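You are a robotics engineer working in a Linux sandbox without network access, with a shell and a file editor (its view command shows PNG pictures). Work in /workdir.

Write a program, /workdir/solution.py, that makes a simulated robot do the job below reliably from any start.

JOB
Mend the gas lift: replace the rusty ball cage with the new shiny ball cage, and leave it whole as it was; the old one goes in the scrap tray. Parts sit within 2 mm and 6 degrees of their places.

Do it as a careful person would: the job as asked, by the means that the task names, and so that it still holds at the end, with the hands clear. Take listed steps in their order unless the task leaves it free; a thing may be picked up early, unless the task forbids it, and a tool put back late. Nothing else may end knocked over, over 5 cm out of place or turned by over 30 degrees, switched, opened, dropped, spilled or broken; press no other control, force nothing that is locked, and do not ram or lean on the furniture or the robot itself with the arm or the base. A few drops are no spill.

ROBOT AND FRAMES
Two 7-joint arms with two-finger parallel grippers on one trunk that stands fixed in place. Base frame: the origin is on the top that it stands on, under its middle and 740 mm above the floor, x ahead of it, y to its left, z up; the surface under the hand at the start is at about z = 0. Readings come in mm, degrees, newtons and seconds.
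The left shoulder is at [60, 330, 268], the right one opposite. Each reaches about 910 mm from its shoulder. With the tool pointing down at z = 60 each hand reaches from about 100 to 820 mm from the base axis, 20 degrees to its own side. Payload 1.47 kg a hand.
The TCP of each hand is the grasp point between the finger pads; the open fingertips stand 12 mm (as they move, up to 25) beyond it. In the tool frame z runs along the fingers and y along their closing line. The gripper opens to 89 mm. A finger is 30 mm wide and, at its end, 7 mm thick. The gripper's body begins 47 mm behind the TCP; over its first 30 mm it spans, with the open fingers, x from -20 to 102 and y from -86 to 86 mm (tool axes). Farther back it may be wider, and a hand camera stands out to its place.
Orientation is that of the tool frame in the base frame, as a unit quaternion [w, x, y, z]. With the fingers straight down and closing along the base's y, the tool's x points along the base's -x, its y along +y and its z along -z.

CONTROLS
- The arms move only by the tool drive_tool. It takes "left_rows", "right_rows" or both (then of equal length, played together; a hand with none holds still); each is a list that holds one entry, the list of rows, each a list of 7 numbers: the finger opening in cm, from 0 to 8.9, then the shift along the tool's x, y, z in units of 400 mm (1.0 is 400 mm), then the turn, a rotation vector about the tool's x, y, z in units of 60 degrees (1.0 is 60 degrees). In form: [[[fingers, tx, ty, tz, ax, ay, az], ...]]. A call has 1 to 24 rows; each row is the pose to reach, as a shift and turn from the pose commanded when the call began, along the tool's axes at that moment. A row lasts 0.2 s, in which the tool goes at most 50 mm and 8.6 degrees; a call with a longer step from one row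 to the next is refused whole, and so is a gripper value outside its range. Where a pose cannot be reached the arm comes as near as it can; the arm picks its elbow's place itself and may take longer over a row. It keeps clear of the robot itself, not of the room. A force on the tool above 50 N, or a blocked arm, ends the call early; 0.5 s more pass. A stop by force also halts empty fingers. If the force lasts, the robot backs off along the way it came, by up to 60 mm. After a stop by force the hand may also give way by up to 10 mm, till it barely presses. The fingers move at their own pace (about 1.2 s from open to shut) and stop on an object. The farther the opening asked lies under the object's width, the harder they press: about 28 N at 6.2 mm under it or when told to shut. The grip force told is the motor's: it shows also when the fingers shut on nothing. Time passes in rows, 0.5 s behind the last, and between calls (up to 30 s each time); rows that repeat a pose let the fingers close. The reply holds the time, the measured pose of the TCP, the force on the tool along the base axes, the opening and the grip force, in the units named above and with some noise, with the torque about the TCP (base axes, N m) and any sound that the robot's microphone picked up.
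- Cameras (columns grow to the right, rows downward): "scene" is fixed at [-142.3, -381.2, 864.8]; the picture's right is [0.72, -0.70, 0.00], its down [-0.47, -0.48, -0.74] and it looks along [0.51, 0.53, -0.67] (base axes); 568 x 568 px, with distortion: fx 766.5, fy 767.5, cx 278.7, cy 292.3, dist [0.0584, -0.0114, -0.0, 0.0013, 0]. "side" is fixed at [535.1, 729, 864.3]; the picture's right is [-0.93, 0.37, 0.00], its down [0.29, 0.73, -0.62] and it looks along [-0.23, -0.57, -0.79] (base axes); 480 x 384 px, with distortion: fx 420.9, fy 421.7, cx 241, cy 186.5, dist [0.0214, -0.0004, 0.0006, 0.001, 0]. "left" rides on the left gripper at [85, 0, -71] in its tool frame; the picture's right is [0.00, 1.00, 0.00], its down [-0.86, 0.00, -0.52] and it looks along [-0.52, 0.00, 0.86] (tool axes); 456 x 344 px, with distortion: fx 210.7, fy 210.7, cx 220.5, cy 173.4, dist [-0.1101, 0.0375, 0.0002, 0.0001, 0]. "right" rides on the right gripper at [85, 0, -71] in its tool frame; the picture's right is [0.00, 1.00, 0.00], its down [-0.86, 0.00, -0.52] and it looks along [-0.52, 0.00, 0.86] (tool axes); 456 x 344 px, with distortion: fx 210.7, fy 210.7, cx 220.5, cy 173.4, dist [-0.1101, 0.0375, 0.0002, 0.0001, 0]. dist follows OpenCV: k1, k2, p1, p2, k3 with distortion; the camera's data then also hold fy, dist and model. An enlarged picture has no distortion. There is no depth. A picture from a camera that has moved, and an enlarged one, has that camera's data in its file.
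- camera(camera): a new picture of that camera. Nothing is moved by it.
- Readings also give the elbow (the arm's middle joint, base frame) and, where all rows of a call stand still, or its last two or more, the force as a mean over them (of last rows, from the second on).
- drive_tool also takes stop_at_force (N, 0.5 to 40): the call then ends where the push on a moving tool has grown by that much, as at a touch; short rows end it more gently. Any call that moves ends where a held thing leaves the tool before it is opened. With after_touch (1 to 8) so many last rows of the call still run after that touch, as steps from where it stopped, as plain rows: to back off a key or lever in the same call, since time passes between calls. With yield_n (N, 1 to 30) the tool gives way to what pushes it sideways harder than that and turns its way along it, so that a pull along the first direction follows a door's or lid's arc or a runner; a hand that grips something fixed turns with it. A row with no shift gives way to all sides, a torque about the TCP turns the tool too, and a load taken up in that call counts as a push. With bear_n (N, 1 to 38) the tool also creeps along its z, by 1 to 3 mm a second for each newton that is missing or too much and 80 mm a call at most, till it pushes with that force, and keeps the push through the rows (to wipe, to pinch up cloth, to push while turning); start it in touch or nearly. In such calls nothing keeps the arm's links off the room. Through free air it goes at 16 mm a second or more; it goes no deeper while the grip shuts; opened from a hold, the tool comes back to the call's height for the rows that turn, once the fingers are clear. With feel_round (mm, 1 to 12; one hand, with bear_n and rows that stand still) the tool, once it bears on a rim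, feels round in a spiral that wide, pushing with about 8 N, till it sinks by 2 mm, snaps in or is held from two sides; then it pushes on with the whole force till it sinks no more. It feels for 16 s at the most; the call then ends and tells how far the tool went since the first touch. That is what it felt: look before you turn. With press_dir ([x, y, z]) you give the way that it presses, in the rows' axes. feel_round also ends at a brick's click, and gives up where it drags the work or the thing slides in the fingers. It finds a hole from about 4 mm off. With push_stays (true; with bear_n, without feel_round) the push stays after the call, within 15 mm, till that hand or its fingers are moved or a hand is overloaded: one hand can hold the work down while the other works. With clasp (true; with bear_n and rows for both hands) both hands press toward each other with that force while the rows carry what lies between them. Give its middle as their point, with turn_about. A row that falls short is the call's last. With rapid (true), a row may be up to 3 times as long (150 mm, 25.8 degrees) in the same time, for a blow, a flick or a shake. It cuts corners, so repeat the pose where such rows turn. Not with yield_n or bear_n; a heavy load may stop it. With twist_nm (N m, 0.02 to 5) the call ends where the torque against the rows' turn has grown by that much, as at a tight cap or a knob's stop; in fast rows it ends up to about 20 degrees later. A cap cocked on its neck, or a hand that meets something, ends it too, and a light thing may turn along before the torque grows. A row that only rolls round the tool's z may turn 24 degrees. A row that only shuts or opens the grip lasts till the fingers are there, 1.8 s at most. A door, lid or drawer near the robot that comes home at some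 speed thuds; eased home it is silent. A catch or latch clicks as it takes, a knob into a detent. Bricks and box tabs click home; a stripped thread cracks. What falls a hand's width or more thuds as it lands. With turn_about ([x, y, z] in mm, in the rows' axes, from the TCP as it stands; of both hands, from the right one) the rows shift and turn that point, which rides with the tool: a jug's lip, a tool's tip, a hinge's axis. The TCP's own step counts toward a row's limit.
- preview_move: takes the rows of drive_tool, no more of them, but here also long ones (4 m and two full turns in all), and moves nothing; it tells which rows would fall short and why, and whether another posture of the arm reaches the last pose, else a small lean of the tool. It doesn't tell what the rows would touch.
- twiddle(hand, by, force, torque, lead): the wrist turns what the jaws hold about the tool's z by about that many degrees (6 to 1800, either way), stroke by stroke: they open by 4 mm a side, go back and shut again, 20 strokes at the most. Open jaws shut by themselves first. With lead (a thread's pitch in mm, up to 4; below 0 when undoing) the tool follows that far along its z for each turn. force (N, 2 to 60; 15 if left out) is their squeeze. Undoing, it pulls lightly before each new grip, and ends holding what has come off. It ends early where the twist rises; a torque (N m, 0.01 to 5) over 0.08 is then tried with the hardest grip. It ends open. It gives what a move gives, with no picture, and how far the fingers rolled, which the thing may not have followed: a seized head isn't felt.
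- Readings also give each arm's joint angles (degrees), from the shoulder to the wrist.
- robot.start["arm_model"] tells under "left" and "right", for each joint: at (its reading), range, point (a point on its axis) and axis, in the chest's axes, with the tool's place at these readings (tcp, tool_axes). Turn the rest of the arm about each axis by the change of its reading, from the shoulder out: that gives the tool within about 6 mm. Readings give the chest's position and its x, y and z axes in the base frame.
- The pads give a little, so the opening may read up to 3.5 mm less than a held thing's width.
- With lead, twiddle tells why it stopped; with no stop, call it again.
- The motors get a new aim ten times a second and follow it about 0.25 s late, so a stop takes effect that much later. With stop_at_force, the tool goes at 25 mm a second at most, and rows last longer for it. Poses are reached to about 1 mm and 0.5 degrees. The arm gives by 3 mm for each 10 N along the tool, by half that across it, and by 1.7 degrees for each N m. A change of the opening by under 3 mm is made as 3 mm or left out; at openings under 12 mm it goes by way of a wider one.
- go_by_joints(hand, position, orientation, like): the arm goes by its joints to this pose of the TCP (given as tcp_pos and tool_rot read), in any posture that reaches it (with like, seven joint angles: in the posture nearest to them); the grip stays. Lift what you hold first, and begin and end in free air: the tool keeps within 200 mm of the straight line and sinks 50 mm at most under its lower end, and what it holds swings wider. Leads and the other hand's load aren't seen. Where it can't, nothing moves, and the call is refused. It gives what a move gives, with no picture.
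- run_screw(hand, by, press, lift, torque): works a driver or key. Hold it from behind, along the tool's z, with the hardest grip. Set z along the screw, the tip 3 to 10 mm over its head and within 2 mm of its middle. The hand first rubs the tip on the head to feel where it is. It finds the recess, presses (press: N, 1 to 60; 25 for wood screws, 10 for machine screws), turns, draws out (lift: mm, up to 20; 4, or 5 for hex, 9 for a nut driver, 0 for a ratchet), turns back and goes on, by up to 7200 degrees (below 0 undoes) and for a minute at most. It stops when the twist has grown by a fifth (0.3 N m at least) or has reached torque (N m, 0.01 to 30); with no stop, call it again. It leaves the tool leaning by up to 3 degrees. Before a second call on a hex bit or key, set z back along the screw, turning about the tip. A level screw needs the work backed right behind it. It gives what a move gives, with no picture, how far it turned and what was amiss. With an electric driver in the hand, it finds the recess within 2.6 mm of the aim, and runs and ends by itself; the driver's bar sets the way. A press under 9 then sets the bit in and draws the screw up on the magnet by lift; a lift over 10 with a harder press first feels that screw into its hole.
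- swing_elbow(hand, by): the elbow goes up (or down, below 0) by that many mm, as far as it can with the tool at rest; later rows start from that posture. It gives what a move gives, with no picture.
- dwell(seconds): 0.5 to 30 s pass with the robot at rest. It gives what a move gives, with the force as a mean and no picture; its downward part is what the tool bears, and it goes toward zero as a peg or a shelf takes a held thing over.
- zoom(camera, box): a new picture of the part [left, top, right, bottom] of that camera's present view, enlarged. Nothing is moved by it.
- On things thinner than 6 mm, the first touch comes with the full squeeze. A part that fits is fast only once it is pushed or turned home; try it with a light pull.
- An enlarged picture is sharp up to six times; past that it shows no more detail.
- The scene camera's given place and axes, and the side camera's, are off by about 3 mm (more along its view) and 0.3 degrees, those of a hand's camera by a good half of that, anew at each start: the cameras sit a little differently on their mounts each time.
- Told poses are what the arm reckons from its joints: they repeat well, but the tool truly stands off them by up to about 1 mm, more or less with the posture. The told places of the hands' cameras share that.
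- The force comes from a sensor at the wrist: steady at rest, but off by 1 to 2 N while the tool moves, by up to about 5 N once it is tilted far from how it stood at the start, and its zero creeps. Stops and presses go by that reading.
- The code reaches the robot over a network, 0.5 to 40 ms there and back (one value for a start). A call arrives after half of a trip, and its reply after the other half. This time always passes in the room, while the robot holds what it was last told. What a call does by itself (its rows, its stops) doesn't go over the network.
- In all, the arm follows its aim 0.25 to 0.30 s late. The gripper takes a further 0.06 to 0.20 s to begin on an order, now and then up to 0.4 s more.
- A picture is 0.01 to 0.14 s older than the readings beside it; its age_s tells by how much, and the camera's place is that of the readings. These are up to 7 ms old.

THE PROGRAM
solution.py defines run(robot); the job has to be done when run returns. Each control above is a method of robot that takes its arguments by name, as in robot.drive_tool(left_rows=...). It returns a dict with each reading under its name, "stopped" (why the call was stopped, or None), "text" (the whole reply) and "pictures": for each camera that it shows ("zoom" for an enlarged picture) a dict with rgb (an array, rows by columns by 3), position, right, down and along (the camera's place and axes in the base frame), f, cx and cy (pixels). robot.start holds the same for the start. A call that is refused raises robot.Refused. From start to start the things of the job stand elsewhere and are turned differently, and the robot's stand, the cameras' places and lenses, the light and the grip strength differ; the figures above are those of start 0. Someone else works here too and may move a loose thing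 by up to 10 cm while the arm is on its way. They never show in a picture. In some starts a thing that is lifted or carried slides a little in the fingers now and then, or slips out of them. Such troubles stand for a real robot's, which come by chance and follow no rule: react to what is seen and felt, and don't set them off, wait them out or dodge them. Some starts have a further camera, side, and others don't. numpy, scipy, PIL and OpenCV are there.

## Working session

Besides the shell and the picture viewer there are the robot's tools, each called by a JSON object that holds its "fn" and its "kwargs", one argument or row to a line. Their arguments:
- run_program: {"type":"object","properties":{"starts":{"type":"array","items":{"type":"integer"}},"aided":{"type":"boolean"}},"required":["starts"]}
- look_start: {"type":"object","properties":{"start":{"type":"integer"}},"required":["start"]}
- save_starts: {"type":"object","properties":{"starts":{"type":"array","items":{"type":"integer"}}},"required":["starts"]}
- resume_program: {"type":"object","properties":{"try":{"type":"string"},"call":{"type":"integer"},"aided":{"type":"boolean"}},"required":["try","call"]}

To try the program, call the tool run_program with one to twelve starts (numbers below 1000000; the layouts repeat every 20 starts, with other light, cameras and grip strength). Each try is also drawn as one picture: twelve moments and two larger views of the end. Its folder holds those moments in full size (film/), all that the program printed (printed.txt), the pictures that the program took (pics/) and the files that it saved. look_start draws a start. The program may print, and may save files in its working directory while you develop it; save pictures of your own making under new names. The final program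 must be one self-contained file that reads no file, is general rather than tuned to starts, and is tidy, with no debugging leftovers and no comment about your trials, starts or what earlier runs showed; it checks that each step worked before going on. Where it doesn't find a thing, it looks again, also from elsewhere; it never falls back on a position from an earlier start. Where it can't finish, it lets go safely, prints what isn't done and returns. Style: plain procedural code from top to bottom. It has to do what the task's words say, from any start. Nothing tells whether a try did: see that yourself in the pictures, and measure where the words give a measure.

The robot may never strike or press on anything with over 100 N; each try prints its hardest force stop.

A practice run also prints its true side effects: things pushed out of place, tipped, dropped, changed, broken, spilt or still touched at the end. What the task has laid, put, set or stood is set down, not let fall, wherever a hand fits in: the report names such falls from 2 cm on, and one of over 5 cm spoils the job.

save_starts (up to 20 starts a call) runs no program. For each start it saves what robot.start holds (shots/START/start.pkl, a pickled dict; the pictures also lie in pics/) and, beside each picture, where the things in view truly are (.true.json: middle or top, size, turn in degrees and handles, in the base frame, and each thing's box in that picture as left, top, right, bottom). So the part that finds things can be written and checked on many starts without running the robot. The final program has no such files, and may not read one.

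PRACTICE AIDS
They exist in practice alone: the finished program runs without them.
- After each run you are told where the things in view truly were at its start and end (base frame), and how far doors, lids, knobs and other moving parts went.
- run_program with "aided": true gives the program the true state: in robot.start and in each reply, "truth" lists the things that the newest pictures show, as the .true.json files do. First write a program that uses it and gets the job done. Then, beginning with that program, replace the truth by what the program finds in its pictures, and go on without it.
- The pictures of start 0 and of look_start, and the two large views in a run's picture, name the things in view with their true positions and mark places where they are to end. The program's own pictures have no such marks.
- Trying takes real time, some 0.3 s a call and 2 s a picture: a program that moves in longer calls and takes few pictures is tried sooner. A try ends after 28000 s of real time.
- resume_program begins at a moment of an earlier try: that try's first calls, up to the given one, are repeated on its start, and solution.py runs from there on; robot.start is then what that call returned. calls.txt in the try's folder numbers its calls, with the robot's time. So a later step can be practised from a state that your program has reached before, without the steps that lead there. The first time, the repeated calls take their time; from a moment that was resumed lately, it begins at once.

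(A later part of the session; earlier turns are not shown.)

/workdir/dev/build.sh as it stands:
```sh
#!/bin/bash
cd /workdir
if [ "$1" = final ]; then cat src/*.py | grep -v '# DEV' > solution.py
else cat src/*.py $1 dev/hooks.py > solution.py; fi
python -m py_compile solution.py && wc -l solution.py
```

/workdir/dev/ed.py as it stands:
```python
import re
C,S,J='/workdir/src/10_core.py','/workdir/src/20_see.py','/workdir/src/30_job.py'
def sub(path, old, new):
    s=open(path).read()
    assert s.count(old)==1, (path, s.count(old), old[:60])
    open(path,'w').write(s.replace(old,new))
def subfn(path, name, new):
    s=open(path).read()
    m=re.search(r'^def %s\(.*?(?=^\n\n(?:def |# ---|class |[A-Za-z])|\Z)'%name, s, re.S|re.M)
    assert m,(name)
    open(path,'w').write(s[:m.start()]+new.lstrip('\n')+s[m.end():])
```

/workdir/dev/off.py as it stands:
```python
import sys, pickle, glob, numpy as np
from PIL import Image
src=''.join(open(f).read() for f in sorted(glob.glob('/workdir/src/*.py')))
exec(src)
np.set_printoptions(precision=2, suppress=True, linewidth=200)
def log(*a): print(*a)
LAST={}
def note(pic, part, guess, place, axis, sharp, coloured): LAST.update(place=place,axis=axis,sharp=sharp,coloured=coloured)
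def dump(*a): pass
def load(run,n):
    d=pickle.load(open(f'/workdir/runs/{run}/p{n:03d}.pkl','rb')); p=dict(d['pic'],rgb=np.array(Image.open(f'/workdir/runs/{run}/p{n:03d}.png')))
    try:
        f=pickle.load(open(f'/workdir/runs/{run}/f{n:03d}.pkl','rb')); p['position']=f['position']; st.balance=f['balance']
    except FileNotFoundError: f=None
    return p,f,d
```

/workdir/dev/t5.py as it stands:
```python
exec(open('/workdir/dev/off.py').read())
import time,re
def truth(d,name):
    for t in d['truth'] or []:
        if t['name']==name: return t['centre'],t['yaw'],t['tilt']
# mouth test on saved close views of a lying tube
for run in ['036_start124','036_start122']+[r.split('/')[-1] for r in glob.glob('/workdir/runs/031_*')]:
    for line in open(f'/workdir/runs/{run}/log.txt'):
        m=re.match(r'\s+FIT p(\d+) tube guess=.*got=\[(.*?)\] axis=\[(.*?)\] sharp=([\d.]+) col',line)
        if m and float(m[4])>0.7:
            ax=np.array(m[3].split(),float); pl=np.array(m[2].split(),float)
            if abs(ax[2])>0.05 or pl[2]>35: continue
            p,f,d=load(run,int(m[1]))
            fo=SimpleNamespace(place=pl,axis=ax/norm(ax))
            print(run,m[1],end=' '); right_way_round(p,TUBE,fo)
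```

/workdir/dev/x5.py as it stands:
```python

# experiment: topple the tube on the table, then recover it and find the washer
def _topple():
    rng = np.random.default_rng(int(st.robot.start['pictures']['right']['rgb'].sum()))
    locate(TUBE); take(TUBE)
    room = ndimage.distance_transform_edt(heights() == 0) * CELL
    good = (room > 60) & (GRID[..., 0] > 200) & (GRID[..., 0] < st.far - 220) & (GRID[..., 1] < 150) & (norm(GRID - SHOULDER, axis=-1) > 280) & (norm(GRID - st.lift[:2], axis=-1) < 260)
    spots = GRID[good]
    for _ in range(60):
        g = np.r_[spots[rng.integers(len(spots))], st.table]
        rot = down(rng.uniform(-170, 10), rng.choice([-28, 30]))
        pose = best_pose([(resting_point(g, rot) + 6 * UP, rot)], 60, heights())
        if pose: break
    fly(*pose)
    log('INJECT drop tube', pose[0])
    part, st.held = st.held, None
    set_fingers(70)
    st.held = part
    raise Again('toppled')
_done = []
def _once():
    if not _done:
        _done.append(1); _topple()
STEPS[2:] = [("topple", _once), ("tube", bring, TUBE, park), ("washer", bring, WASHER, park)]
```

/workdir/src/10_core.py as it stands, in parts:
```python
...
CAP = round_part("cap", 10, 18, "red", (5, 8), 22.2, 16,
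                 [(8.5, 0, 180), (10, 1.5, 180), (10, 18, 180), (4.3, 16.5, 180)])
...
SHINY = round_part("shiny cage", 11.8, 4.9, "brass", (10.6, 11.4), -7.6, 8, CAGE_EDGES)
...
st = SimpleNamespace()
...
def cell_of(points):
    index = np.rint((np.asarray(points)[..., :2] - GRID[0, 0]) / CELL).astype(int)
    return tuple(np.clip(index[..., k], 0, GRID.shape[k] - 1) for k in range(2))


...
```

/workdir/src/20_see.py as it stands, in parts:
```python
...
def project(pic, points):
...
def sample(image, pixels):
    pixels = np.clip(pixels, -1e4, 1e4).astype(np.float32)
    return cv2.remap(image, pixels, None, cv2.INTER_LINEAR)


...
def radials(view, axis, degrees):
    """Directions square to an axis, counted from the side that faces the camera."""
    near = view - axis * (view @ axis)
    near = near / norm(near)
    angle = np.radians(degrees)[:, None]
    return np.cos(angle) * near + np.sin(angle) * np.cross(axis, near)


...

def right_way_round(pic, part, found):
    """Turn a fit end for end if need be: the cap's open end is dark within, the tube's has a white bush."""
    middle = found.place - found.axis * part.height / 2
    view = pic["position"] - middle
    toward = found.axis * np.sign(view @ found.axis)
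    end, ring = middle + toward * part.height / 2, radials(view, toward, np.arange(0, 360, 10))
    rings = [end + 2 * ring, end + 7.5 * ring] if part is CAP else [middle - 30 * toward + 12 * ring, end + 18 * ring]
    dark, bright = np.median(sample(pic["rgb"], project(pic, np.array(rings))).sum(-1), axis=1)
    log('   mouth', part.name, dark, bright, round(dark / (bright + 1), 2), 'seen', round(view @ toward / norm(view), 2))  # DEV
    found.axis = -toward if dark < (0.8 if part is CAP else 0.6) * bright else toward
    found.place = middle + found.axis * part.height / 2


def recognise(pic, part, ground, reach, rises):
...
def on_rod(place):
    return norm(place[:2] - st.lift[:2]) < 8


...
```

View /workdir/pics/a.png

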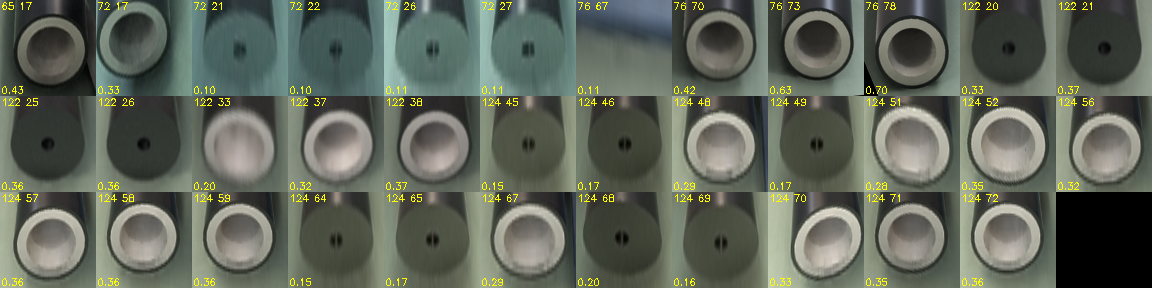

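```bash
cd /workdir; cat > dev/t7.py <<'EOF'
exec(open('/workdir/dev/off.py').read())
import re
for run in [r.split('/')[-1] for r in sorted(glob.glob('/workdir/runs/036_*')+glob.glob('/workdir/runs/031_*')+glob.glob('/workdir/runs/03[2-5]_*'))]:
    for line in open(f'/workdir/runs/{run}/log.txt'):
        m=re.match(r'\s+FIT p(\d+) tube guess=.*got=\[(.*?)\] axis=\[(.*?)\] sharp=([\d.]+) col=([\d.]+)',line)
        if m and float(m[4])>0.58 and float(m[5])>.35:
            ax=np.array(m[3].split(),float); pl=np.array(m[2].split(),float)
            if abs(ax[2])>0.05 or pl[2]>45: continue
            p,f,d=load(run,int(m[1]))
            ax/=norm(ax); mid=pl-ax*62.5; view=p['position']-mid
            tw=ax*np.sign(view@ax); end=mid+tw*62.5
            v2=p['position']-end; seen=v2@tw/norm(v2)
            if seen<0.02: continue
            ring=radials(view,tw,np.arange(0,360,10))
            pts=end+np.arange(9,24,2)[:,None,None]*ring
            b=sample(p['rgb'],project(p,pts)).sum(-1)
            lo,hi=np.percentile(b,(10,90))
            fl=np.median(sample(p['rgb'],project(p,(mid-30*tw+12*ring)[None])).sum(-1))
            print(run[4:],m[1],f'seen {seen:.2f} uneven {lo/hi:.2f} flank {fl/hi:.2f}')
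EOF
python dev/t7.py
```

```text
start65 017 seen 0.43 uneven 0.32 flank 0.65
start72 017 seen 0.33 uneven 0.35 flank 0.43
start72 021 seen 0.10 uneven 0.92 flank 0.56
start72 022 seen 0.10 uneven 0.92 flank 0.55
start72 026 seen 0.11 uneven 0.88 flank 0.48
start72 027 seen 0.11 uneven 0.90 flank 0.47
start76 067 seen 0.11 uneven 0.60 flank 0.60
start76 070 seen 0.42 uneven 0.31 flank 0.50
start76 073 seen 0.63 uneven 0.25 flank 0.79
start76 078 seen 0.70 uneven 0.24 flank 0.47
start122 020 seen 0.33 uneven 0.90 flank 0.76
start122 021 seen 0.37 uneven 0.88 flank 0.82
start122 025 seen 0.36 uneven 0.92 flank 0.89
start122 026 seen 0.36 uneven 0.94 flank 0.90
start122 033 seen 0.20 uneven 0.74 flank 0.32
start122 037 seen 0.32 uneven 0.47 flank 0.24
start122 038 seen 0.37 uneven 0.44 flank 0.25
start124 045 seen 0.15 uneven 0.91 flank 0.86
start124 046 seen 0.17 uneven 0.89 flank 0.88
start124 048 seen 0.29 uneven 0.54 flank 0.32
start124 049 seen 0.17 uneven 0.88 flank 0.89
start124 051 seen 0.28 uneven 0.57 flank 0.35
start124 052 seen 0.35 uneven 0.54 flank 0.32
start124 056 seen 0.32 uneven 0.47 flank 0.29
start124 057 seen 0.36 uneven 0.47 flank 0.30
start124 058 seen 0.36 uneven 0.45 flank 0.28
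start124 059 seen 0.36 uneven 0.44 flank 0.28
start124 064 seen 0.15 uneven 0.90 flank 0.85
start124 065 seen 0.17 uneven 0.89 flank 0.90
start124 067 seen 0.29 uneven 0.56 flank 0.33
start124 068 seen 0.20 uneven 0.87 flank 1.00
start124 069 seen 0.16 uneven 0.89 flank 0.87
start124 070 seen 0.33 uneven 0.41 flank 0.31
start124 071 seen 0.35 uneven 0.45 flank 0.29
start124 072 seen 0.36 uneven 0.44 flank 0.29
```

```bash
cd /workdir; python - <<'EOF'
import sys; sys.path.insert(0,'/workdir/dev')
from ed import *
subfn(S,'right_way_round','''def right_way_round(pic, part, found):
    """Turn a fit end for end if need be: the cap's open end is dark within, the tube's is uneven."""
    middle = found.place - found.axis * part.height / 2
    view = pic["position"] - middle
    toward = found.axis * np.sign(view @ found.axis)
    radii = np.array([2, 7.5] if part is CAP else range(9, 24, 2))
    rings = middle + toward * part.height / 2 + radii[:, None, None] * radials(view, toward, np.arange(0, 360, 10))
    shades = sample(pic["rgb"], project(pic, rings)).sum(-1)
    dark, bright = np.median(shades, axis=1) if part is CAP else np.percentile(shades, (10, 90))
    log('   mouth', part.name, dark, bright, round(dark / (bright + 1), 2), 'seen', round(view @ toward / norm(view), 2))  # DEV
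    found.axis = -toward if dark < (0.8 if part is CAP else 0.72) * bright else toward
    found.place = middle + found.axis * part.height / 2
''')
EOF
dev/build.sh dev/x5.py; python dev/t5.py 2>&1 | awk '{print $1,$2,$7,$9}' | paste - - - | head -20
```

```text
1259 solution.py
036_start124 044 0.32 0.11	036_start124 045 0.9 0.36	036_start124 046 0.89 0.4
036_start124 048 0.54 0.48	036_start124 049 0.87 0.4	036_start124 051 0.57 0.46
036_start124 052 0.54 0.55	036_start124 055 0.33 0.11	036_start124 056 0.47 0.51
036_start124 057 0.47 0.56	036_start124 058 0.45 0.56	036_start124 059 0.44 0.56
036_start124 063 0.33 0.11	036_start124 064 0.89 0.36	036_start124 065 0.89 0.39
036_start124 067 0.56 0.47	036_start124 069 0.88 0.39	036_start124 071 0.45 0.55
036_start124 072 0.44 0.56	036_start122 019 0.57 0.13	036_start122 020 0.9 0.52
036_start122 021 0.88 0.57	036_start122 024 0.0 0.05	036_start122 025 0.92 0.56
036_start122 026 0.93 0.56	036_start122 037 0.47 0.52	036_start122 038 0.44 0.56
031_start76 049 0.33 0.06	031_start76 050 0.52 0.24	031_start76 051 0.5 0.27
031_start76 052 0.48 0.26	031_start76 053 0.34 0.22	031_start76 061 0.29 0.08
031_start76 065 0.67 0.24	031_start76 067 0.6 0.24	031_start76 070 0.31 0.51
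031_start76 071 0.31 0.23	031_start76 073 0.25 0.69	031_start76 074 0.45 0.26
031_start76 078 0.23 0.75	031_start76 079 0.47 0.25	031_start65 017 0.32 0.52
031_start72 021 0.92 0.34	031_start72 022 0.92 0.36	031_start72 025 0.0 0.05
031_start72 026 0.88 0.37	031_start72 027 0.9 0.37	
```

{"fn": "run_program", "kwargs": {
  "starts": [127,128,129,130,131,132,133,134],
  "aided": true
}}

```text
start 127: the program ran to its end; ended at 153 s after 151 calls; force stops 0; side effects: none; picture: runs/037_start127/film.png
truly, at the start (base frame, mm): shiny ball cage middle [305.0, -80.0, 25.0], turned -90.0 degrees; lift tube middle [375.0, 50.0, 107.0], turned -90.0 degrees; end washer middle [375.0, 50.0, 171.0], turned -90.0 degrees; retaining cap middle [375.0, 50.0, 183.0], turned -90.0 degrees; scrap tray top [426.0, -129.0, 4.0], turned -122.0 degrees; leaflet middle [665.0, 134.0, 133.0], turned -91.0 degrees
truly, at the end (base frame, mm): rubber buffer middle [375.0, 50.0, 145.0], turned -90.0 degrees; bearing race middle [375.0, 50.0, 156.0], turned -90.0 degrees; shiny ball cage middle [305.0, -80.0, 25.0], turned -90.0 degrees; bearing race middle [375.0, 49.0, 164.0], turned -90.0 degrees; lift tube middle [328.0, 159.0, 63.0], turned -88.0 degrees; end washer middle [450.0, -20.0, 19.0], turned -119.0 degrees; retaining cap middle [450.0, -20.0, 9.0], turned -90.0 degrees; rusty ball cage middle [375.0, 50.0, 160.0], turned -90.0 degrees; scrap tray top [426.0, -129.0, 4.0], turned -122.0 degrees; scrap tray middle [426.0, -129.0, 13.0], turned -122.0 degrees; leaflet middle [665.0, 134.0, 133.0], turned -91.0 degrees; sticky notes middle [665.0, -400.0, 5.0], turned -98.0 degrees
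Once more: toppled.
Done.

start 128: the program ran to its end; ended at 213 s after 188 calls; force stops 0; side effects: none; picture: runs/037_start128/film.png
truly, at the start (base frame, mm): shiny ball cage middle [305.0, -130.0, 25.0], turned -90.0 degrees; lift tube middle [375.0, 0.0, 107.0], turned -90.0 degrees; end washer middle [375.0, 0.0, 171.0], turned -90.0 degrees; retaining cap middle [375.0, 0.0, 183.0], turned -90.0 degrees; scrap tray top [390.0, -247.0, 4.0], turned -52.0 degrees
truly, at the end (base frame, mm): rubber buffer middle [375.0, 0.0, 145.0], turned -90.0 degrees; bearing race middle [375.0, 0.0, 156.0], turned -90.0 degrees; shiny ball cage middle [305.0, -130.0, 25.0], turned -90.0 degrees; bearing race middle [375.0, 0.0, 164.0], turned -90.0 degrees; lift tube middle [451.0, -100.0, 63.0], turned -88.0 degrees; end washer middle [271.0, 11.0, 19.0], turned -124.0 degrees; retaining cap middle [271.0, 11.0, 9.0], turned -89.0 degrees; rusty ball cage middle [375.0, 0.0, 160.0], turned -90.0 degrees; scrap tray top [390.0, -247.0, 4.0], turned -52.0 degrees; scrap tray middle [390.0, -247.0, 13.0], turned -52.0 degrees; leaflet middle [627.0, 104.0, 133.0], turned -80.0 degrees
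Once more: toppled.
Done.

start 129: the program ran to its end; ended at 169 s after 432 calls; force stops 0; side effects: none; picture: runs/037_start129/film.png
truly, at the start (base frame, mm): shiny ball cage middle [305.0, -130.0, 25.0], turned -90.0 degrees; lift tube middle [375.0, 0.0, 107.0], turned -90.0 degrees; end washer middle [375.0, 0.0, 171.0], turned -90.0 degrees; retaining cap middle [375.0, 0.0, 183.0], turned -90.0 degrees; scrap tray top [180.0, -41.0, 4.0], turned -23.0 degrees; leaflet middle [566.0, 82.0, 133.0], turned -95.0 degrees; scrap tray middle [180.0, -41.0, 13.0], turned -23.0 degrees
truly, at the end (base frame, mm): rubber buffer middle [375.0, 0.0, 145.0], turned -91.0 degrees; bearing race middle [375.0, 0.0, 156.0], turned -91.0 degrees; shiny ball cage middle [305.0, -130.0, 25.0], turned -90.0 degrees; bearing race middle [375.0, 0.0, 165.0], turned -91.0 degrees; lift tube middle [441.0, -180.0, 63.0], turned -119.0 degrees; end washer middle [147.0, 197.0, 2.0], turned -157.0 degrees; retaining cap middle [330.0, 100.0, 9.0], turned -89.0 degrees; rusty ball cage middle [375.0, 0.0, 160.0], turned -91.0 degrees; scrap tray top [180.0, -41.0, 4.0], turned -23.0 degrees
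Once more: toppled.
Stopped: the end washer was not found within reach. Not done: washer.

start 130: the program ran to its end; ended at 161 s after 154 calls; force stops 0; side effects: none; picture: runs/037_start130/film.png
truly, at the start (base frame, mm): shiny ball cage middle [205.0, 70.0, 25.0], turned -90.0 degrees; lift tube middle [275.0, 200.0, 107.0], turned -90.0 degrees; end washer middle [275.0, 200.0, 171.0], turned -90.0 degrees; retaining cap middle [275.0, 200.0, 183.0], turned -90.0 degrees; scrap tray top [175.0, -66.0, 4.0], turned -118.0 degrees
truly, at the end (base frame, mm): rubber buffer middle [275.0, 200.0, 145.0], turned -90.0 degrees; bearing race middle [275.0, 200.0, 156.0], turned -90.0 degrees; shiny ball cage middle [205.0, 70.0, 25.0], turned -90.0 degrees; bearing race middle [275.0, 200.0, 164.0], turned -90.0 degrees; lift tube middle [331.0, 0.0, 63.0], turned -87.0 degrees; end washer middle [350.0, 120.0, 19.0], turned -106.0 degrees; retaining cap middle [351.0, 120.0, 9.0], turned -90.0 degrees; rusty ball cage middle [275.0, 200.0, 160.0], turned -90.0 degrees; scrap tray top [175.0, -66.0, 4.0], turned -118.0 degrees; leaflet middle [535.0, 210.0, 133.0], turned -81.0 degrees; scrap tray middle [175.0, -66.0, 13.0], turned -118.0 degrees; sticky notes middle [565.0, -250.0, 5.0], turned -98.0 degrees
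Once more: toppled.
Done.

start 131: the program ran to its end; ended at 205 s after 177 calls; force stops 0; side effects: none; picture: runs/037_start131/film.png
truly, at the start (base frame, mm): shiny ball cage middle [255.0, -30.0, 25.0], turned -90.0 degrees; lift tube middle [325.0, 100.0, 107.0], turned -90.0 degrees; end washer middle [325.0, 100.0, 171.0], turned -90.0 degrees; retaining cap middle [325.0, 100.0, 183.0], turned -90.0 degrees; scrap tray top [300.0, -143.0, 4.0], turned -94.0 degrees
truly, at the end (base frame, mm): shiny ball cage middle [255.0, -30.0, 25.0], turned -90.0 degrees; lift tube middle [270.0, 209.0, 63.0], turned -132.0 degrees; end washer middle [349.0, -1.0, 19.0], turned 91.0 degrees; retaining cap middle [350.0, -1.0, 9.0], turned -90.0 degrees; scrap tray top [300.0, -143.0, 4.0], turned -94.0 degrees; scrap tray middle [300.0, -143.0, 13.0], turned -94.0 degrees; leaflet middle [610.0, 30.0, 133.0], turned -93.0 degrees; sticky notes middle [615.0, -350.0, 5.0], turned -98.0 degrees
Once more: toppled.
Done.

start 132: the program ran to its end; ended at 155 s after 332 calls; force stops 0; side effects: none; picture: runs/037_start132/film.png
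truly, at the start (base frame, mm): shiny ball cage middle [305.0, -30.0, 25.0], turned -90.0 degrees; lift tube middle [375.0, 100.0, 107.0], turned -90.0 degrees; end washer middle [375.0, 100.0, 171.0], turned -90.0 degrees; retaining cap middle [375.0, 100.0, 183.0], turned -90.0 degrees; scrap tray top [300.0, -146.0, 4.0], turned -60.0 degrees; leaflet middle [626.0, 118.0, 133.0], turned -79.0 degrees
truly, at the end (base frame, mm): rubber buffer middle [375.0, 100.0, 145.0], turned -90.0 degrees; bearing race middle [375.0, 100.0, 156.0], turned -90.0 degrees; shiny ball cage middle [305.0, -30.0, 25.0], turned -90.0 degrees; bearing race middle [375.0, 100.0, 164.0], turned -90.0 degrees; lift tube middle [319.0, 209.0, 63.0], turned -132.0 degrees; end washer middle [143.0, -292.0, 2.0], turned 45.0 degrees; retaining cap middle [270.0, 100.0, 9.0], turned -90.0 degrees; scrap tray top [300.0, -146.0, 4.0], turned -60.0 degrees
Once more: toppled.
Stopped: the end washer was not found within reach. Not done: washer.

start 133: the program ran to its end; ended at 168 s after 154 calls; force stops 0; side effects: none; picture: runs/037_start133/film.png
truly, at the start (base frame, mm): shiny ball cage middle [305.0, -30.0, 25.0], turned -90.0 degrees; lift tube middle [375.0, 100.0, 107.0], turned -90.0 degrees; end washer middle [375.0, 100.0, 171.0], turned -90.0 degrees; retaining cap middle [375.0, 100.0, 183.0], turned -90.0 degrees; scrap tray top [240.0, -183.0, 4.0], turned -87.0 degrees
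truly, at the end (base frame, mm): rubber buffer middle [375.0, 100.0, 145.0], turned -90.0 degrees; bearing race middle [375.0, 100.0, 156.0], turned -90.0 degrees; shiny ball cage middle [305.0, -30.0, 25.0], turned -90.0 degrees; bearing race middle [375.0, 100.0, 164.0], turned -90.0 degrees; lift tube middle [448.0, -1.0, 63.0], turned -28.0 degrees; end washer middle [269.0, 110.0, 19.0], turned 97.0 degrees; retaining cap middle [269.0, 110.0, 9.0], turned -89.0 degrees; scrap tray top [241.0, -183.0, 4.0], turned -87.0 degrees; scrap tray middle [241.0, -183.0, 13.0], turned -87.0 degrees; leaflet middle [621.0, 59.0, 133.0], turned -95.0 degrees
Once more: toppled.
Done.

start 134: the program ran to its end; ended at 187 s after 179 calls; force stops 0; side effects: none; picture: runs/037_start134/film.png
truly, at the start (base frame, mm): shiny ball cage middle [305.0, -80.0, 25.0], turned -90.0 degrees; lift tube middle [375.0, 50.0, 107.0], turned -90.0 degrees; end washer middle [375.0, 50.0, 171.0], turned -90.0 degrees; retaining cap middle [375.0, 50.0, 183.0], turned -90.0 degrees; scrap tray top [322.0, -239.0, 4.0], turned -116.0 degrees; leaflet middle [642.0, 130.0, 133.0], turned -100.0 degrees; scrap tray middle [322.0, -239.0, 13.0], turned -116.0 degrees
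truly, at the end (base frame, mm): shiny ball cage middle [305.0, -80.0, 25.0], turned -90.0 degrees; lift tube middle [458.0, -49.0, 63.0], turned -89.0 degrees; end washer middle [459.0, 100.0, 19.0], turned -112.0 degrees; retaining cap middle [459.0, 100.0, 9.0], turned -89.0 degrees; scrap tray top [322.0, -239.0, 4.0], turned -116.0 degrees; leaflet middle [642.0, 130.0, 133.0], turned -100.0 degrees; scrap tray middle [322.0, -239.0, 13.0], turned -116.0 degrees
Once more: the hand was held up on its way.
Once more: the tube is not where it was put.
Done.
```

```bash
cd /workdir; grep -nE "FIT|preview|AGAIN|FAILED|INJECT" runs/037_start129/log.txt | cut -c1-200 | awk '/preview/{c++; if(c>6) next} {print}' | tail -40; grep preview runs/037_start129/log.txt | cut -d' ' -f5- | cut -c1-150 | sed 's/[0-9]\+/N/g' | sort | uniq -c | sort -rn | head -5;  grep preview runs/037_start132/log.txt | cut -d' ' -f5- | cut -c1-150 | sed 's/[0-9]\+/N/g' | sort | uniq -c | sort -rn | head -5
```

```text
117:   FIT p022 tube guess=[255.95  70.19 147.96] got=[256.51  69.67 147.55] axis=[ 0. -0.  1.] sharp=0.85 col=1.00
123:   FIT p023 tube guess=[ 439.11 -180.83  153.45] got=[ 438.81 -180.61  153.75] axis=[-0. -0.  1.] sharp=0.91 col=1.00
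132:   FIT p024 tube guess=[ 440.   -180.    124.54] got=[ 439.9  -180.28  124.01] axis=[0. 0. 1.] sharp=0.99 col=1.00
137:   FIT p026 end washer guess=[144.   198.     2.54] got=[144.51 196.5    3.25] axis=[0. 0. 1.] sharp=1.00 col=1.00
138:#122   preview right hand would fall short: row 1, 2 (row 1: the arm would meet the other arm; short by 41.0 mm and 3.0 degrees; no clear posture reaches the last pose from here; it does with the 
139:#123   preview right hand would fall short: row 1, 2 (row 1: the arm would meet the other arm; short by 66.0 mm and 6.0 degrees; no clear posture reaches the last pose from here; it does with the 
140:#124   preview right hand would fall short: row 1, 2 (row 1: the arm would meet the other arm; short by 22.0 mm and 2.0 degrees; no clear posture reaches the last pose from here; it does with the 
141:#125   preview right hand would fall short: row 1, 2 (row 1: the arm would meet the other arm; short by 76.0 mm and 10.0 degrees; no clear posture reaches the last pose from here; it does with the
142:#126   preview right hand would fall short: row 1, 2 (row 1: the arm would meet the other arm; short by 41.0 mm and 4.0 degrees; no clear posture reaches the last pose from here; it does with the 
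143:#127   preview right hand would fall short: row 1, 2 (row 1: the arm would meet the other arm; short by 78.0 mm and 12.0 degrees; no clear posture reaches the last pose from here; it does with the
209:   FIT p028 end washer guess=[144.   196.     2.54] got=[144.27 197.2    0.55] axis=[0. 0. 1.] sharp=1.00 col=1.00
281:   FIT p030 end washer guess=[144.   196.     2.54] got=[140.5  199.83  -6.15] axis=[0. 0. 1.] sharp=1.00 col=1.00
353:   FIT p032 end washer guess=[144.   198.     2.54] got=[145.76 194.6    5.21] axis=[0. 0. 1.] sharp=1.00 col=1.00
425:   FIT p034 end washer guess=[336.   168.     2.54] got=[348.21 121.16  34.44] axis=[0. 0. 1.] sharp=0.45 col=0.56
426:   FIT p034 end washer guess=[336.65 168.     9.39] got=[342.53 163.43   7.56] axis=[0.9  0.04 0.44] sharp=0.58 col=0.42
428:   FIT p035 end washer guess=[330.   200.     2.54] got=[330.26 198.73   4.03] axis=[0. 0. 1.] sharp=0.43 col=0.00
429:   FIT p035 end washer guess=[330.65 200.     9.39] got=[328.98 186.01   8.87] axis=[0.8 0.  0.6] sharp=0.28 col=0.13
431:   FIT p036 end washer guess=[370.   126.     2.54] got=[356.35 126.22  -9.33] axis=[0. 0. 1.] sharp=0.19 col=0.30
432:   FIT p036 end washer guess=[370.65 126.     9.39] got=[357.07 132.1   -0.6 ] axis=[ 0.87 -0.49  0.08] sharp=0.40 col=0.14
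434:   FIT p037 end washer guess=[324.   138.     2.54] got=[334.9  158.91 -10.31] axis=[0. 0. 1.] sharp=0.45 col=0.45
435:   FIT p037 end washer guess=[324.65 138.     9.39] got=[343.83 114.99  41.56] axis=[0.74 0.08 0.66] sharp=0.45 col=0.49
437:   FIT p038 end washer guess=[ 434.   -118.      2.54] got=[ 450.06 -101.33  -13.67] axis=[0. 0. 1.] sharp=0.06 col=0.24
438:   FIT p038 end washer guess=[ 434.65 -118.      9.39] got=[ 451.71 -114.47   34.35] axis=[0.84 0.   0.54] sharp=0.21 col=0.29
440:   FIT p039 end washer guess=[364.    90.     2.54] got=[373.85 102.87   3.08] axis=[0. 0. 1.] sharp=0.30 col=0.39
441:   FIT p039 end washer guess=[364.65  90.     9.39] got=[354.67  78.03  37.46] axis=[-0.   -0.99  0.13] sharp=0.28 col=0.43
446:   FIT p040 end washer guess=[341.19 163.38  -5.97] got=[342.18 157.57 -25.22] axis=[0. 0. 1.] sharp=0.16 col=0.00
447:   FIT p040 end washer guess=[341.84 163.38   0.88] got=[355.49 159.     1.08] axis=[-0.43 -0.03  0.9 ] sharp=0.12 col=0.00
452:   FIT p042 end washer guess=[330.   102.     2.54] got=[334.94 103.67   2.52] axis=[0. 0. 1.] sharp=0.35 col=0.01
453:   FIT p042 end washer guess=[330.65 102.     9.39] got=[333.31  83.72  25.15] axis=[-0.39  0.28  0.88] sharp=0.29 col=0.02
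455:   FIT p043 end washer guess=[384.   164.     2.54] got=[390.15 119.5   33.14] axis=[0. 0. 1.] sharp=0.16 col=0.06
456:   FIT p043 end washer guess=[384.65 164.     9.39] got=[394.09 149.47   6.97] axis=[-0.92 -0.36  0.11] sharp=0.33 col=0.08
458:   FIT p044 end washer guess=[410.   114.     2.54] got=[423.49 125.63  -9.98] axis=[0. 0. 1.] sharp=0.21 col=0.37
459:   FIT p044 end washer guess=[410.65 114.     9.39] got=[413.28  84.47  21.89] axis=[ 0.53 -0.84  0.11] sharp=0.48 col=0.36
461:   FIT p045 end washer guess=[382.   130.     2.54] got=[390.45 129.01   2.21] axis=[0. 0. 1.] sharp=0.26 col=0.20
462:   FIT p045 end washer guess=[382.65 130.     9.39] got=[383.05  90.84  38.84] axis=[ 0.46 -0.08  0.89] sharp=0.37 col=0.17
464:   FIT p046 end washer guess=[430.   152.     2.54] got=[413.06 143.74  18.78] axis=[0. 0. 1.] sharp=0.20 col=0.26
465:   FIT p046 end washer guess=[430.65 152.     9.39] got=[400.34 123.54  43.1 ] axis=[0.07 0.28 0.96] sharp=0.49 col=0.30
467:   FIT p047 end washer guess=[480.   -94.     2.54] got=[487.91 -79.01   0.27] axis=[0. 0. 1.] sharp=0.13 col=0.44
468:   FIT p047 end washer guess=[480.65 -94.     9.39] got=[496.19 -77.64  -6.11] axis=[ 0.   -0.98 -0.21] sharp=0.26 col=0.61
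470:FAILED the end washer was not found within reach
    141 right hand would fall short: row N, N (row N: the arm would meet the other arm; short by N.N mm and N.N degrees; no clear posture reaches the last p
    127 right hand would fall short: row N, N (row N: the arm would meet the other arm; short by N.N mm and N.N degrees; no clear posture reaches the last po
      3 right hand would fall short: row N, N (row N: the arm would meet the other arm; short by N.N mm and N.N degrees; another posture of the arm reaches t
      1 right hand would fall short: row N, N (row N: the arm would meet the other arm; short by N.N mm and N.N degrees; no clear posture reaches the last pos
    110 right hand would fall short: row N, N (row N: the arm would meet the robot's body; short by N.N mm and N.N degrees; no clear posture reaches the las
     72 right hand would fall short: row N, N (row N: the arm would meet the robot's body; short by N.N mm and N.N degrees; no clear posture reaches the last
```

```bash
cd /workdir; grep -nE "AGAIN|STOP|REFUSED" runs/037_start134/log.txt | cut -c1-260 | head
```

```text
30:#29 [27.1] attempt>prepare>measure_lift>lower>move_z>drive r p=[376.2, 48.1, 194.0] ypr=[-7.7 -0.1  0. ] F=[0.0, -0.4, 0.8] g=40.0/0.2 J=[  33    6   17  115   -2   58 -120] STOP stopped in row 8 (right hand): the force on the tool changed by as much as was
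59:#54 [55.8] attempt>bring>park>set_down>lower>move_z>drive r p=[459.2, 100.1, 27.5] ypr=[-7.7 -0.2  0. ] F=[0.3, -0.5, 0.3] g=19.6/26.2 J=[  35   38   14   99  -13   44 -117] STOP stopped in row 8 (right hand): the force on the tool changed by as much as was
83:AGAIN the hand was held up on its way
91:#81 [88.5] attempt>park>set_down>lower>move_z>drive r p=[329.0, 159.4, 121.2] ypr=[-7.3 -3.4 -0. ] F=[-0.1, -0.1, -2.1] g=49.6/25.9 J=[  41   24   23  106  -16   52 -100] STOP stopped in row 5 (right hand): the force on the tool changed by as much as was as
137:#108 [115.6] attempt>bring>park>set_down>lower>move_z>drive r p=[293.4, 150.3, 121.1] ypr=[-6.8 -7.  -0. ] F=[-0.1, 0.0, -2.1] g=49.6/25.6 J=[ 43  20  25 112 -20  49 -93] STOP stopped in row 5 (right hand): the force on the tool changed by as much as was a
149:AGAIN the tube is not where it was put
180:#138 [148.9] attempt>bring>park>set_down>lower>move_z>drive r p=[462.3, -50.9, 112.8] ypr=[-8.1 -0.1  0. ] F=[-0.4, -0.4, -2.1] g=49.2/25.9 J=[  18   13   17  122   -5   46 -133] STOP stopped in row 8 (right hand): the force on the tool changed by as much 
201:#159 [167.7] attempt>bring>take>grip>lower>move_z>drive r p=[294.4, 164.6, 24.9] ypr=[-7.6 -0.3  0. ] F=[-0.3, -0.3, 0.7] g=39.2/0.0 J=[ 42  34  25 110 -22  41 -93] STOP stopped in row 6 (right hand): the force on the tool changed by as much as was asked; 
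221:#174 [183.7] attempt>bring>park>set_down>lower>move_z>drive r p=[460.3, 99.9, 43.0] ypr=[-7.5  0.3 -0.1] F=[-0.2, -0.2, 0.5] g=32.9/25.2 J=[  28   38   22   98  -18   47 -114] STOP stopped in row 6 (right hand): the force on the tool changed by as much as 
```

```bash
cd /workdir; sed -n 72,92p runs/037_start134/log.txt | cut -c1-230; cat > dev/x6.py <<'EOF'

# experiment: the program's belief of where loose things are is shifted by up to 10 cm
_rng = []
_shifted = set()
def _shift():
    if not _rng: _rng.append(np.random.default_rng(int(st.robot.start['pictures']['right']['rgb'].sum())))
    a = _rng[0].uniform(0, 6.28)
    return _rng[0].uniform(25, 100) * np.array([np.cos(a), np.sin(a), 0])
def _free(p, r):
    return ndimage.maximum_filter(st.fixed, int(r))[cell_of(p)] == 0 and p[0] > 140 and p[1] < 230
_locate = locate
def locate(part):
    if part.name not in _shifted and part.place is not None and not on_rod(part.place) and part is not SHINY:
        _shifted.add(part.name)
        for _ in range(50):
            p = part.place + _shift()
            if _free(p, part.radius + 5):
                log('INJECT shift', part.name, part.place, p); part.place = p; break
    _locate(part)
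_follow = follow_tray
def follow_tray():
    if 'tray' not in _shifted:
        _shifted.add('tray')
        for _ in range(50):
            p = st.tray.middle + _shift()[:2]
            if _free(p, 50):
                log('INJECT shift tray', st.tray.middle, p); st.tray.middle = p; break
    _follow()
EOF
dev/build.sh dev/x6.py
```

```text
#64 [64.7] attempt>take>grip>fly>drive r p=[375.4, 48.2, 198.9] ypr=[-7.2  0.2 -0.1] F=[-0.2, -0.4, 0.2] g=59.9/0.0 J=[  29    6   22  115   -3   60 -121]
#65 [66.8] attempt>take>grip>lower>move_z>drive r p=[375.9, 48.6, 169.0] ypr=[-7.2  0.2 -0. ] F=[0.3, -0.2, 0.4] g=59.9/0.0 J=[  29    9   22  117   -4   55 -120]
#66 [68.7] attempt>take>grip>lower>move_z>drive r p=[375.9, 48.6, 162.6] ypr=[-7.2  0.2 -0. ] F=[-0.2, -0.4, 0.1] g=59.9/0.1 J=[  29    9   22  118   -4   54 -120]
#67 [70.6] attempt>take>grip>set_fingers>drive r p=[375.9, 49.0, 162.7] ypr=[-7.1  0.1  0.1] F=[-0.3, -0.6, 0.2] g=49.6/26.1 J=[  29    9   22  118   -4   54 -120]
#68 [72.3] attempt>take>move_z>drive r p=[375.4, 48.7, 186.5] ypr=[-7.1  0.1  0.1] F=[0.1, 0.0, -3.0] g=49.6/25.2 J=[  29    7   22  116   -3   57 -120]
#69 [75.0] attempt>take>move_z>drive r p=[376.3, 49.0, 332.1] ypr=[-7.1  0.2 -0. ] F=[0.2, -0.3, -2.8] g=49.6/25.6 J=[  28    3   22   96   -1   81 -122]
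#70   pic p015 attempt>take>check_hold
   FIT p015 tube guess=[375.67  49.32 339.02] got=[375.79  48.9  338.85] axis=[-0.  0.  1.] sharp=0.80 col=0.81
   hang tube [ 0.69  0.24 -6.92] -> [ 0.52 -0.16 -6.75] axis [ 0.01  0.   -1.  ]
#72 [76.4] attempt>fly>drive r p=[376.6, 48.8, 337.3] ypr=[-7.1  0.2  0.1] F=[-0.1, -0.1, -3.1] g=49.6/25.3 J=[  28    3   22   96   -1   82 -122]
#73 [79.7] attempt>fly>drive r p=[324.4, 130.5, 337.1] ypr=[-102.1  -23.1   -6.2] F=[0.0, 1.0, -3.4] g=49.6/26.1 J=[ 57  49  14  24 -10 131 -13] >> heard: thud
AGAIN the hand was held up on its way
#76 [83.2] attempt>park>set_down>fly>drive r p=[329.6, 159.5, 174.1] ypr=[-7.3  0.2 -0. ] F=[-0.4, -0.1, -2.9] g=49.6/25.4 J=[  39   21   25  100  -10   60 -105]
#77 [84.1] attempt>park>set_down>fly>drive r p=[329.4, 159.3, 148.9] ypr=[-7.3  0.1  0.1] F=[-0.2, 0.1, -3.2] g=49.6/25.2 J=[  39   23   25  102  -11   57 -104]
#78   pic p016 attempt>park>set_down>check_hold
   FIT p016 tube guess=[328.88 159.19 155.65] got=[330.56 159.06 155.31] axis=[ 0.06 -0.01  1.  ] sharp=0.86 col=1.00
   hang tube [ 0.52 -0.16 -6.75] -> [-1.17 -0.08 -6.42] axis [-0.06  0.   -1.  ]
#79 [85.9] attempt>park>set_down>drive r p=[328.7, 159.2, 130.9] ypr=[-7.3 -3.5 -0.1] F=[0.0, 0.0, -2.6] g=49.6/25.2 J=[  41   24   24  105  -16   53 -100]
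#80 [87.0] attempt>park>set_down>lower>move_z>drive r p=[328.9, 159.1, 123.3] ypr=[-7.3 -3.4 -0. ] F=[-0.1, -0.1, -3.0] g=49.6/25.7 J=[  41   24   24  105  -16   52 -100]
#81 [88.5] attempt>park>set_down>lower>move_z>drive r p=[329.0, 159.4, 121.2] ypr=[-7.3 -3.4 -0. ] F=[-0.1, -0.1, -2.1] g=49.6/25.9 J=[  41   24   23  106  -16   52 -100] STOP stopped in row 5 (right hand): the force on the tool c
#82 [89.6] attempt>park>set_down>let_go>set_fingers>drive r p=[329.0, 159.5, 121.3] ypr=[-7.3 -3.4 -0. ] F=[-0.1, -0.1, 0.2] g=59.2/0.0 J=[  41   24   24  106  -16   52 -100]
1263 solution.py
```

{"fn": "run_program", "kwargs": {
  "starts": [135,136,137,138,139,140],
  "aided": true
}}

```text
start 135: the program ran to its end; ended at 445 s after 434 calls; force stops 0; side effects: none; picture: runs/038_start135/film.png
truly, at the start (base frame, mm): shiny ball cage middle [105.0, 70.0, 25.0], turned -90.0 degrees; lift tube middle [175.0, 200.0, 107.0], turned -90.0 degrees; end washer middle [175.0, 200.0, 171.0], turned -90.0 degrees; retaining cap middle [175.0, 200.0, 183.0], turned -90.0 degrees; scrap tray top [137.0, -79.0, 4.0], turned -80.0 degrees; leaflet middle [435.0, 214.0, 133.0], turned -83.0 degrees
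truly, at the end (base frame, mm): rubber buffer middle [175.0, 200.0, 145.0], turned -88.0 degrees; bearing race middle [175.0, 200.0, 156.0], turned -84.0 degrees; shiny ball cage middle [175.0, 200.0, 160.0], turned -89.0 degrees; bearing race middle [175.0, 200.0, 165.0], turned -89.0 degrees; lift tube middle [270.0, -20.0, 63.0], turned -87.0 degrees; end washer middle [270.0, -22.0, 127.0], turned -89.0 degrees; retaining cap middle [250.0, 131.0, 9.0], turned -89.0 degrees; rusty ball cage middle [140.0, -82.0, 7.0], turned -87.0 degrees; scrap tray top [137.0, -79.0, 4.0], turned -80.0 degrees; leaflet middle [435.0, 214.0, 133.0], turned -83.0 degrees; scrap tray middle [137.0, -79.0, 13.0], turned -80.0 degrees; sticky notes middle [465.0, -250.0, 5.0], turned -98.0 degrees
Once more: the rusty cage did not come free.
Once more: the tube sits askew in the fingers.
Stopped: the end washer was not found within reach. Not done: seating the tube, seating the end washer, seating the cap, the last look.

start 136: the program ran to its end; ended at 387 s after 349 calls; force stops 0; side effects: none; picture: runs/038_start136/film.png
truly, at the start (base frame, mm): shiny ball cage middle [255.0, 20.0, 25.0], turned -90.0 degrees; lift tube middle [325.0, 150.0, 107.0], turned -90.0 degrees; end washer middle [325.0, 150.0, 171.0], turned -90.0 degrees; retaining cap middle [325.0, 150.0, 183.0], turned -90.0 degrees; scrap tray top [307.0, -127.0, 4.0], turned -119.0 degrees; scrap tray middle [307.0, -127.0, 13.0], turned -119.0 degrees; leaflet middle [589.0, 111.0, 133.0], turned -101.0 degrees
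truly, at the end (base frame, mm): shiny ball cage middle [325.0, 150.0, 160.0], turned -88.0 degrees; lift tube middle [325.0, 150.0, 107.0], turned -89.0 degrees; end washer middle [325.0, 150.0, 171.0], turned -88.0 degrees; retaining cap middle [325.0, 150.0, 183.0], turned -89.0 degrees; rusty ball cage middle [311.0, -131.0, 7.0], turned -87.0 degrees; scrap tray top [307.0, -127.0, 4.0], turned -119.0 degrees; scrap tray middle [307.0, -127.0, 13.0], turned -119.0 degrees
Once more: the rusty cage did not come free.
Done.

start 137: the program ran to its end; ended at 350 s after 479 calls; force stops 0; side effects: none; picture: runs/038_start137/film.png
truly, at the start (base frame, mm): shiny ball cage middle [305.0, -130.0, 25.0], turned -90.0 degrees; lift tube middle [375.0, 0.0, 107.0], turned -90.0 degrees; end washer middle [375.0, 0.0, 171.0], turned -90.0 degrees; retaining cap middle [375.0, 0.0, 183.0], turned -90.0 degrees; scrap tray top [273.0, -277.0, 4.0], turned -89.0 degrees; leaflet middle [582.0, 122.0, 133.0], turned -93.0 degrees; scrap tray middle [273.0, -277.0, 13.0], turned -89.0 degrees
truly, at the end (base frame, mm): shiny ball cage middle [375.0, 0.0, 160.0], turned -91.0 degrees; lift tube middle [375.0, 1.0, 107.0], turned -88.0 degrees; end washer middle [375.0, 0.0, 171.0], turned -88.0 degrees; retaining cap middle [375.0, 0.0, 183.0], turned -89.0 degrees; rusty ball cage middle [273.0, -278.0, 7.0], turned -90.0 degrees; scrap tray top [273.0, -277.0, 4.0], turned -89.0 degrees; scrap tray middle [273.0, -277.0, 13.0], turned -89.0 degrees
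Done.

start 138: the program ran to its end; ended at 551 s after 530 calls; force stops 0; side effects: none; picture: runs/038_start138/film.png
truly, at the start (base frame, mm): shiny ball cage middle [255.0, -80.0, 25.0], turned -90.0 degrees; lift tube middle [325.0, 50.0, 107.0], turned -90.0 degrees; end washer middle [325.0, 50.0, 171.0], turned -90.0 degrees; retaining cap middle [325.0, 50.0, 183.0], turned -90.0 degrees; scrap tray top [426.0, -216.0, 4.0], turned -117.0 degrees; leaflet middle [481.0, 162.0, 133.0], turned -89.0 degrees; scrap tray middle [426.0, -216.0, 13.0], turned -117.0 degrees
truly, at the end (base frame, mm): shiny ball cage middle [325.0, 50.0, 160.0], turned -87.0 degrees; lift tube middle [326.0, 50.0, 107.0], turned -87.0 degrees; end washer middle [325.0, 50.0, 171.0], turned -79.0 degrees; retaining cap middle [325.0, 50.0, 183.0], turned -89.0 degrees; rusty ball cage middle [431.0, -220.0, 7.0], turned -88.0 degrees; scrap tray top [426.0, -216.0, 4.0], turned -117.0 degrees; scrap tray middle [426.0, -216.0, 13.0], turned -117.0 degrees; leaflet middle [481.0, 162.0, 133.0], turned -89.0 degrees
Once more: the rusty cage did not come free.
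Once more: the tube sits askew in the fingers.
Once more: the tube sits askew in the fingers.
Once more: the tube sits askew in the fingers.
Once more: the tube sits askew in the fingers.
Done.

start 139: the program ran to its end; ended at 441 s after 380 calls; force stops 0; side effects: none; picture: runs/038_start139/film.png
truly, at the start (base frame, mm): shiny ball cage middle [205.0, 70.0, 25.0], turned -90.0 degrees; lift tube middle [275.0, 200.0, 107.0], turned -90.0 degrees; end washer middle [275.0, 200.0, 171.0], turned -90.0 degrees; retaining cap middle [275.0, 200.0, 183.0], turned -90.0 degrees; scrap tray top [266.0, -63.0, 4.0], turned -99.0 degrees; leaflet middle [508.0, 150.0, 133.0], turned -88.0 degrees; scrap tray middle [266.0, -63.0, 13.0], turned -99.0 degrees
truly, at the end (base frame, mm): rubber buffer middle [275.0, 200.0, 145.0], turned -92.0 degrees; bearing race middle [275.0, 200.0, 156.0], turned -90.0 degrees; shiny ball cage middle [275.0, 200.0, 160.0], turned -87.0 degrees; bearing race middle [275.0, 200.0, 165.0], turned -89.0 degrees; lift tube middle [427.0, -129.0, 63.0], turned -88.0 degrees; end washer middle [421.0, -132.0, 127.0], turned -96.0 degrees; retaining cap middle [346.0, 120.0, 9.0], turned -89.0 degrees; rusty ball cage middle [272.0, -65.0, 7.0], turned -86.0 degrees; scrap tray top [266.0, -63.0, 4.0], turned -99.0 degrees; scrap tray middle [266.0, -63.0, 13.0], turned -99.0 degrees; leaflet middle [508.0, 150.0, 133.0], turned -88.0 degrees; sticky notes middle [565.0, -250.0, 5.0], turned -98.0 degrees
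Once more: the rusty cage did not come free.
Once more: the rusty cage did not come free.
Stopped: the end washer was not found within reach. Not done: seating the tube, seating the end washer, seating the cap, the last look.

start 140: the program ran to its end; ended at 410 s after 354 calls; force stops 0; side effects: none; picture: runs/038_start140/film.png
truly, at the start (base frame, mm): shiny ball cage middle [305.0, 20.0, 25.0], turned -90.0 degrees; lift tube middle [375.0, 150.0, 107.0], turned -90.0 degrees; end washer middle [375.0, 150.0, 171.0], turned -90.0 degrees; retaining cap middle [375.0, 150.0, 183.0], turned -90.0 degrees; scrap tray top [425.0, -164.0, 4.0], turned -92.0 degrees; scrap tray middle [425.0, -164.0, 13.0], turned -92.0 degrees
truly, at the end (base frame, mm): shiny ball cage middle [375.0, 150.0, 160.0], turned -87.0 degrees; lift tube middle [375.0, 151.0, 107.0], turned -89.0 degrees; end washer middle [375.0, 150.0, 171.0], turned -88.0 degrees; retaining cap middle [375.0, 150.0, 183.0], turned -89.0 degrees; rusty ball cage middle [428.0, -166.0, 7.0], turned -89.0 degrees; scrap tray top [425.0, -164.0, 4.0], turned -92.0 degrees; scrap tray middle [425.0, -164.0, 13.0], turned -92.0 degrees
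Done.
```

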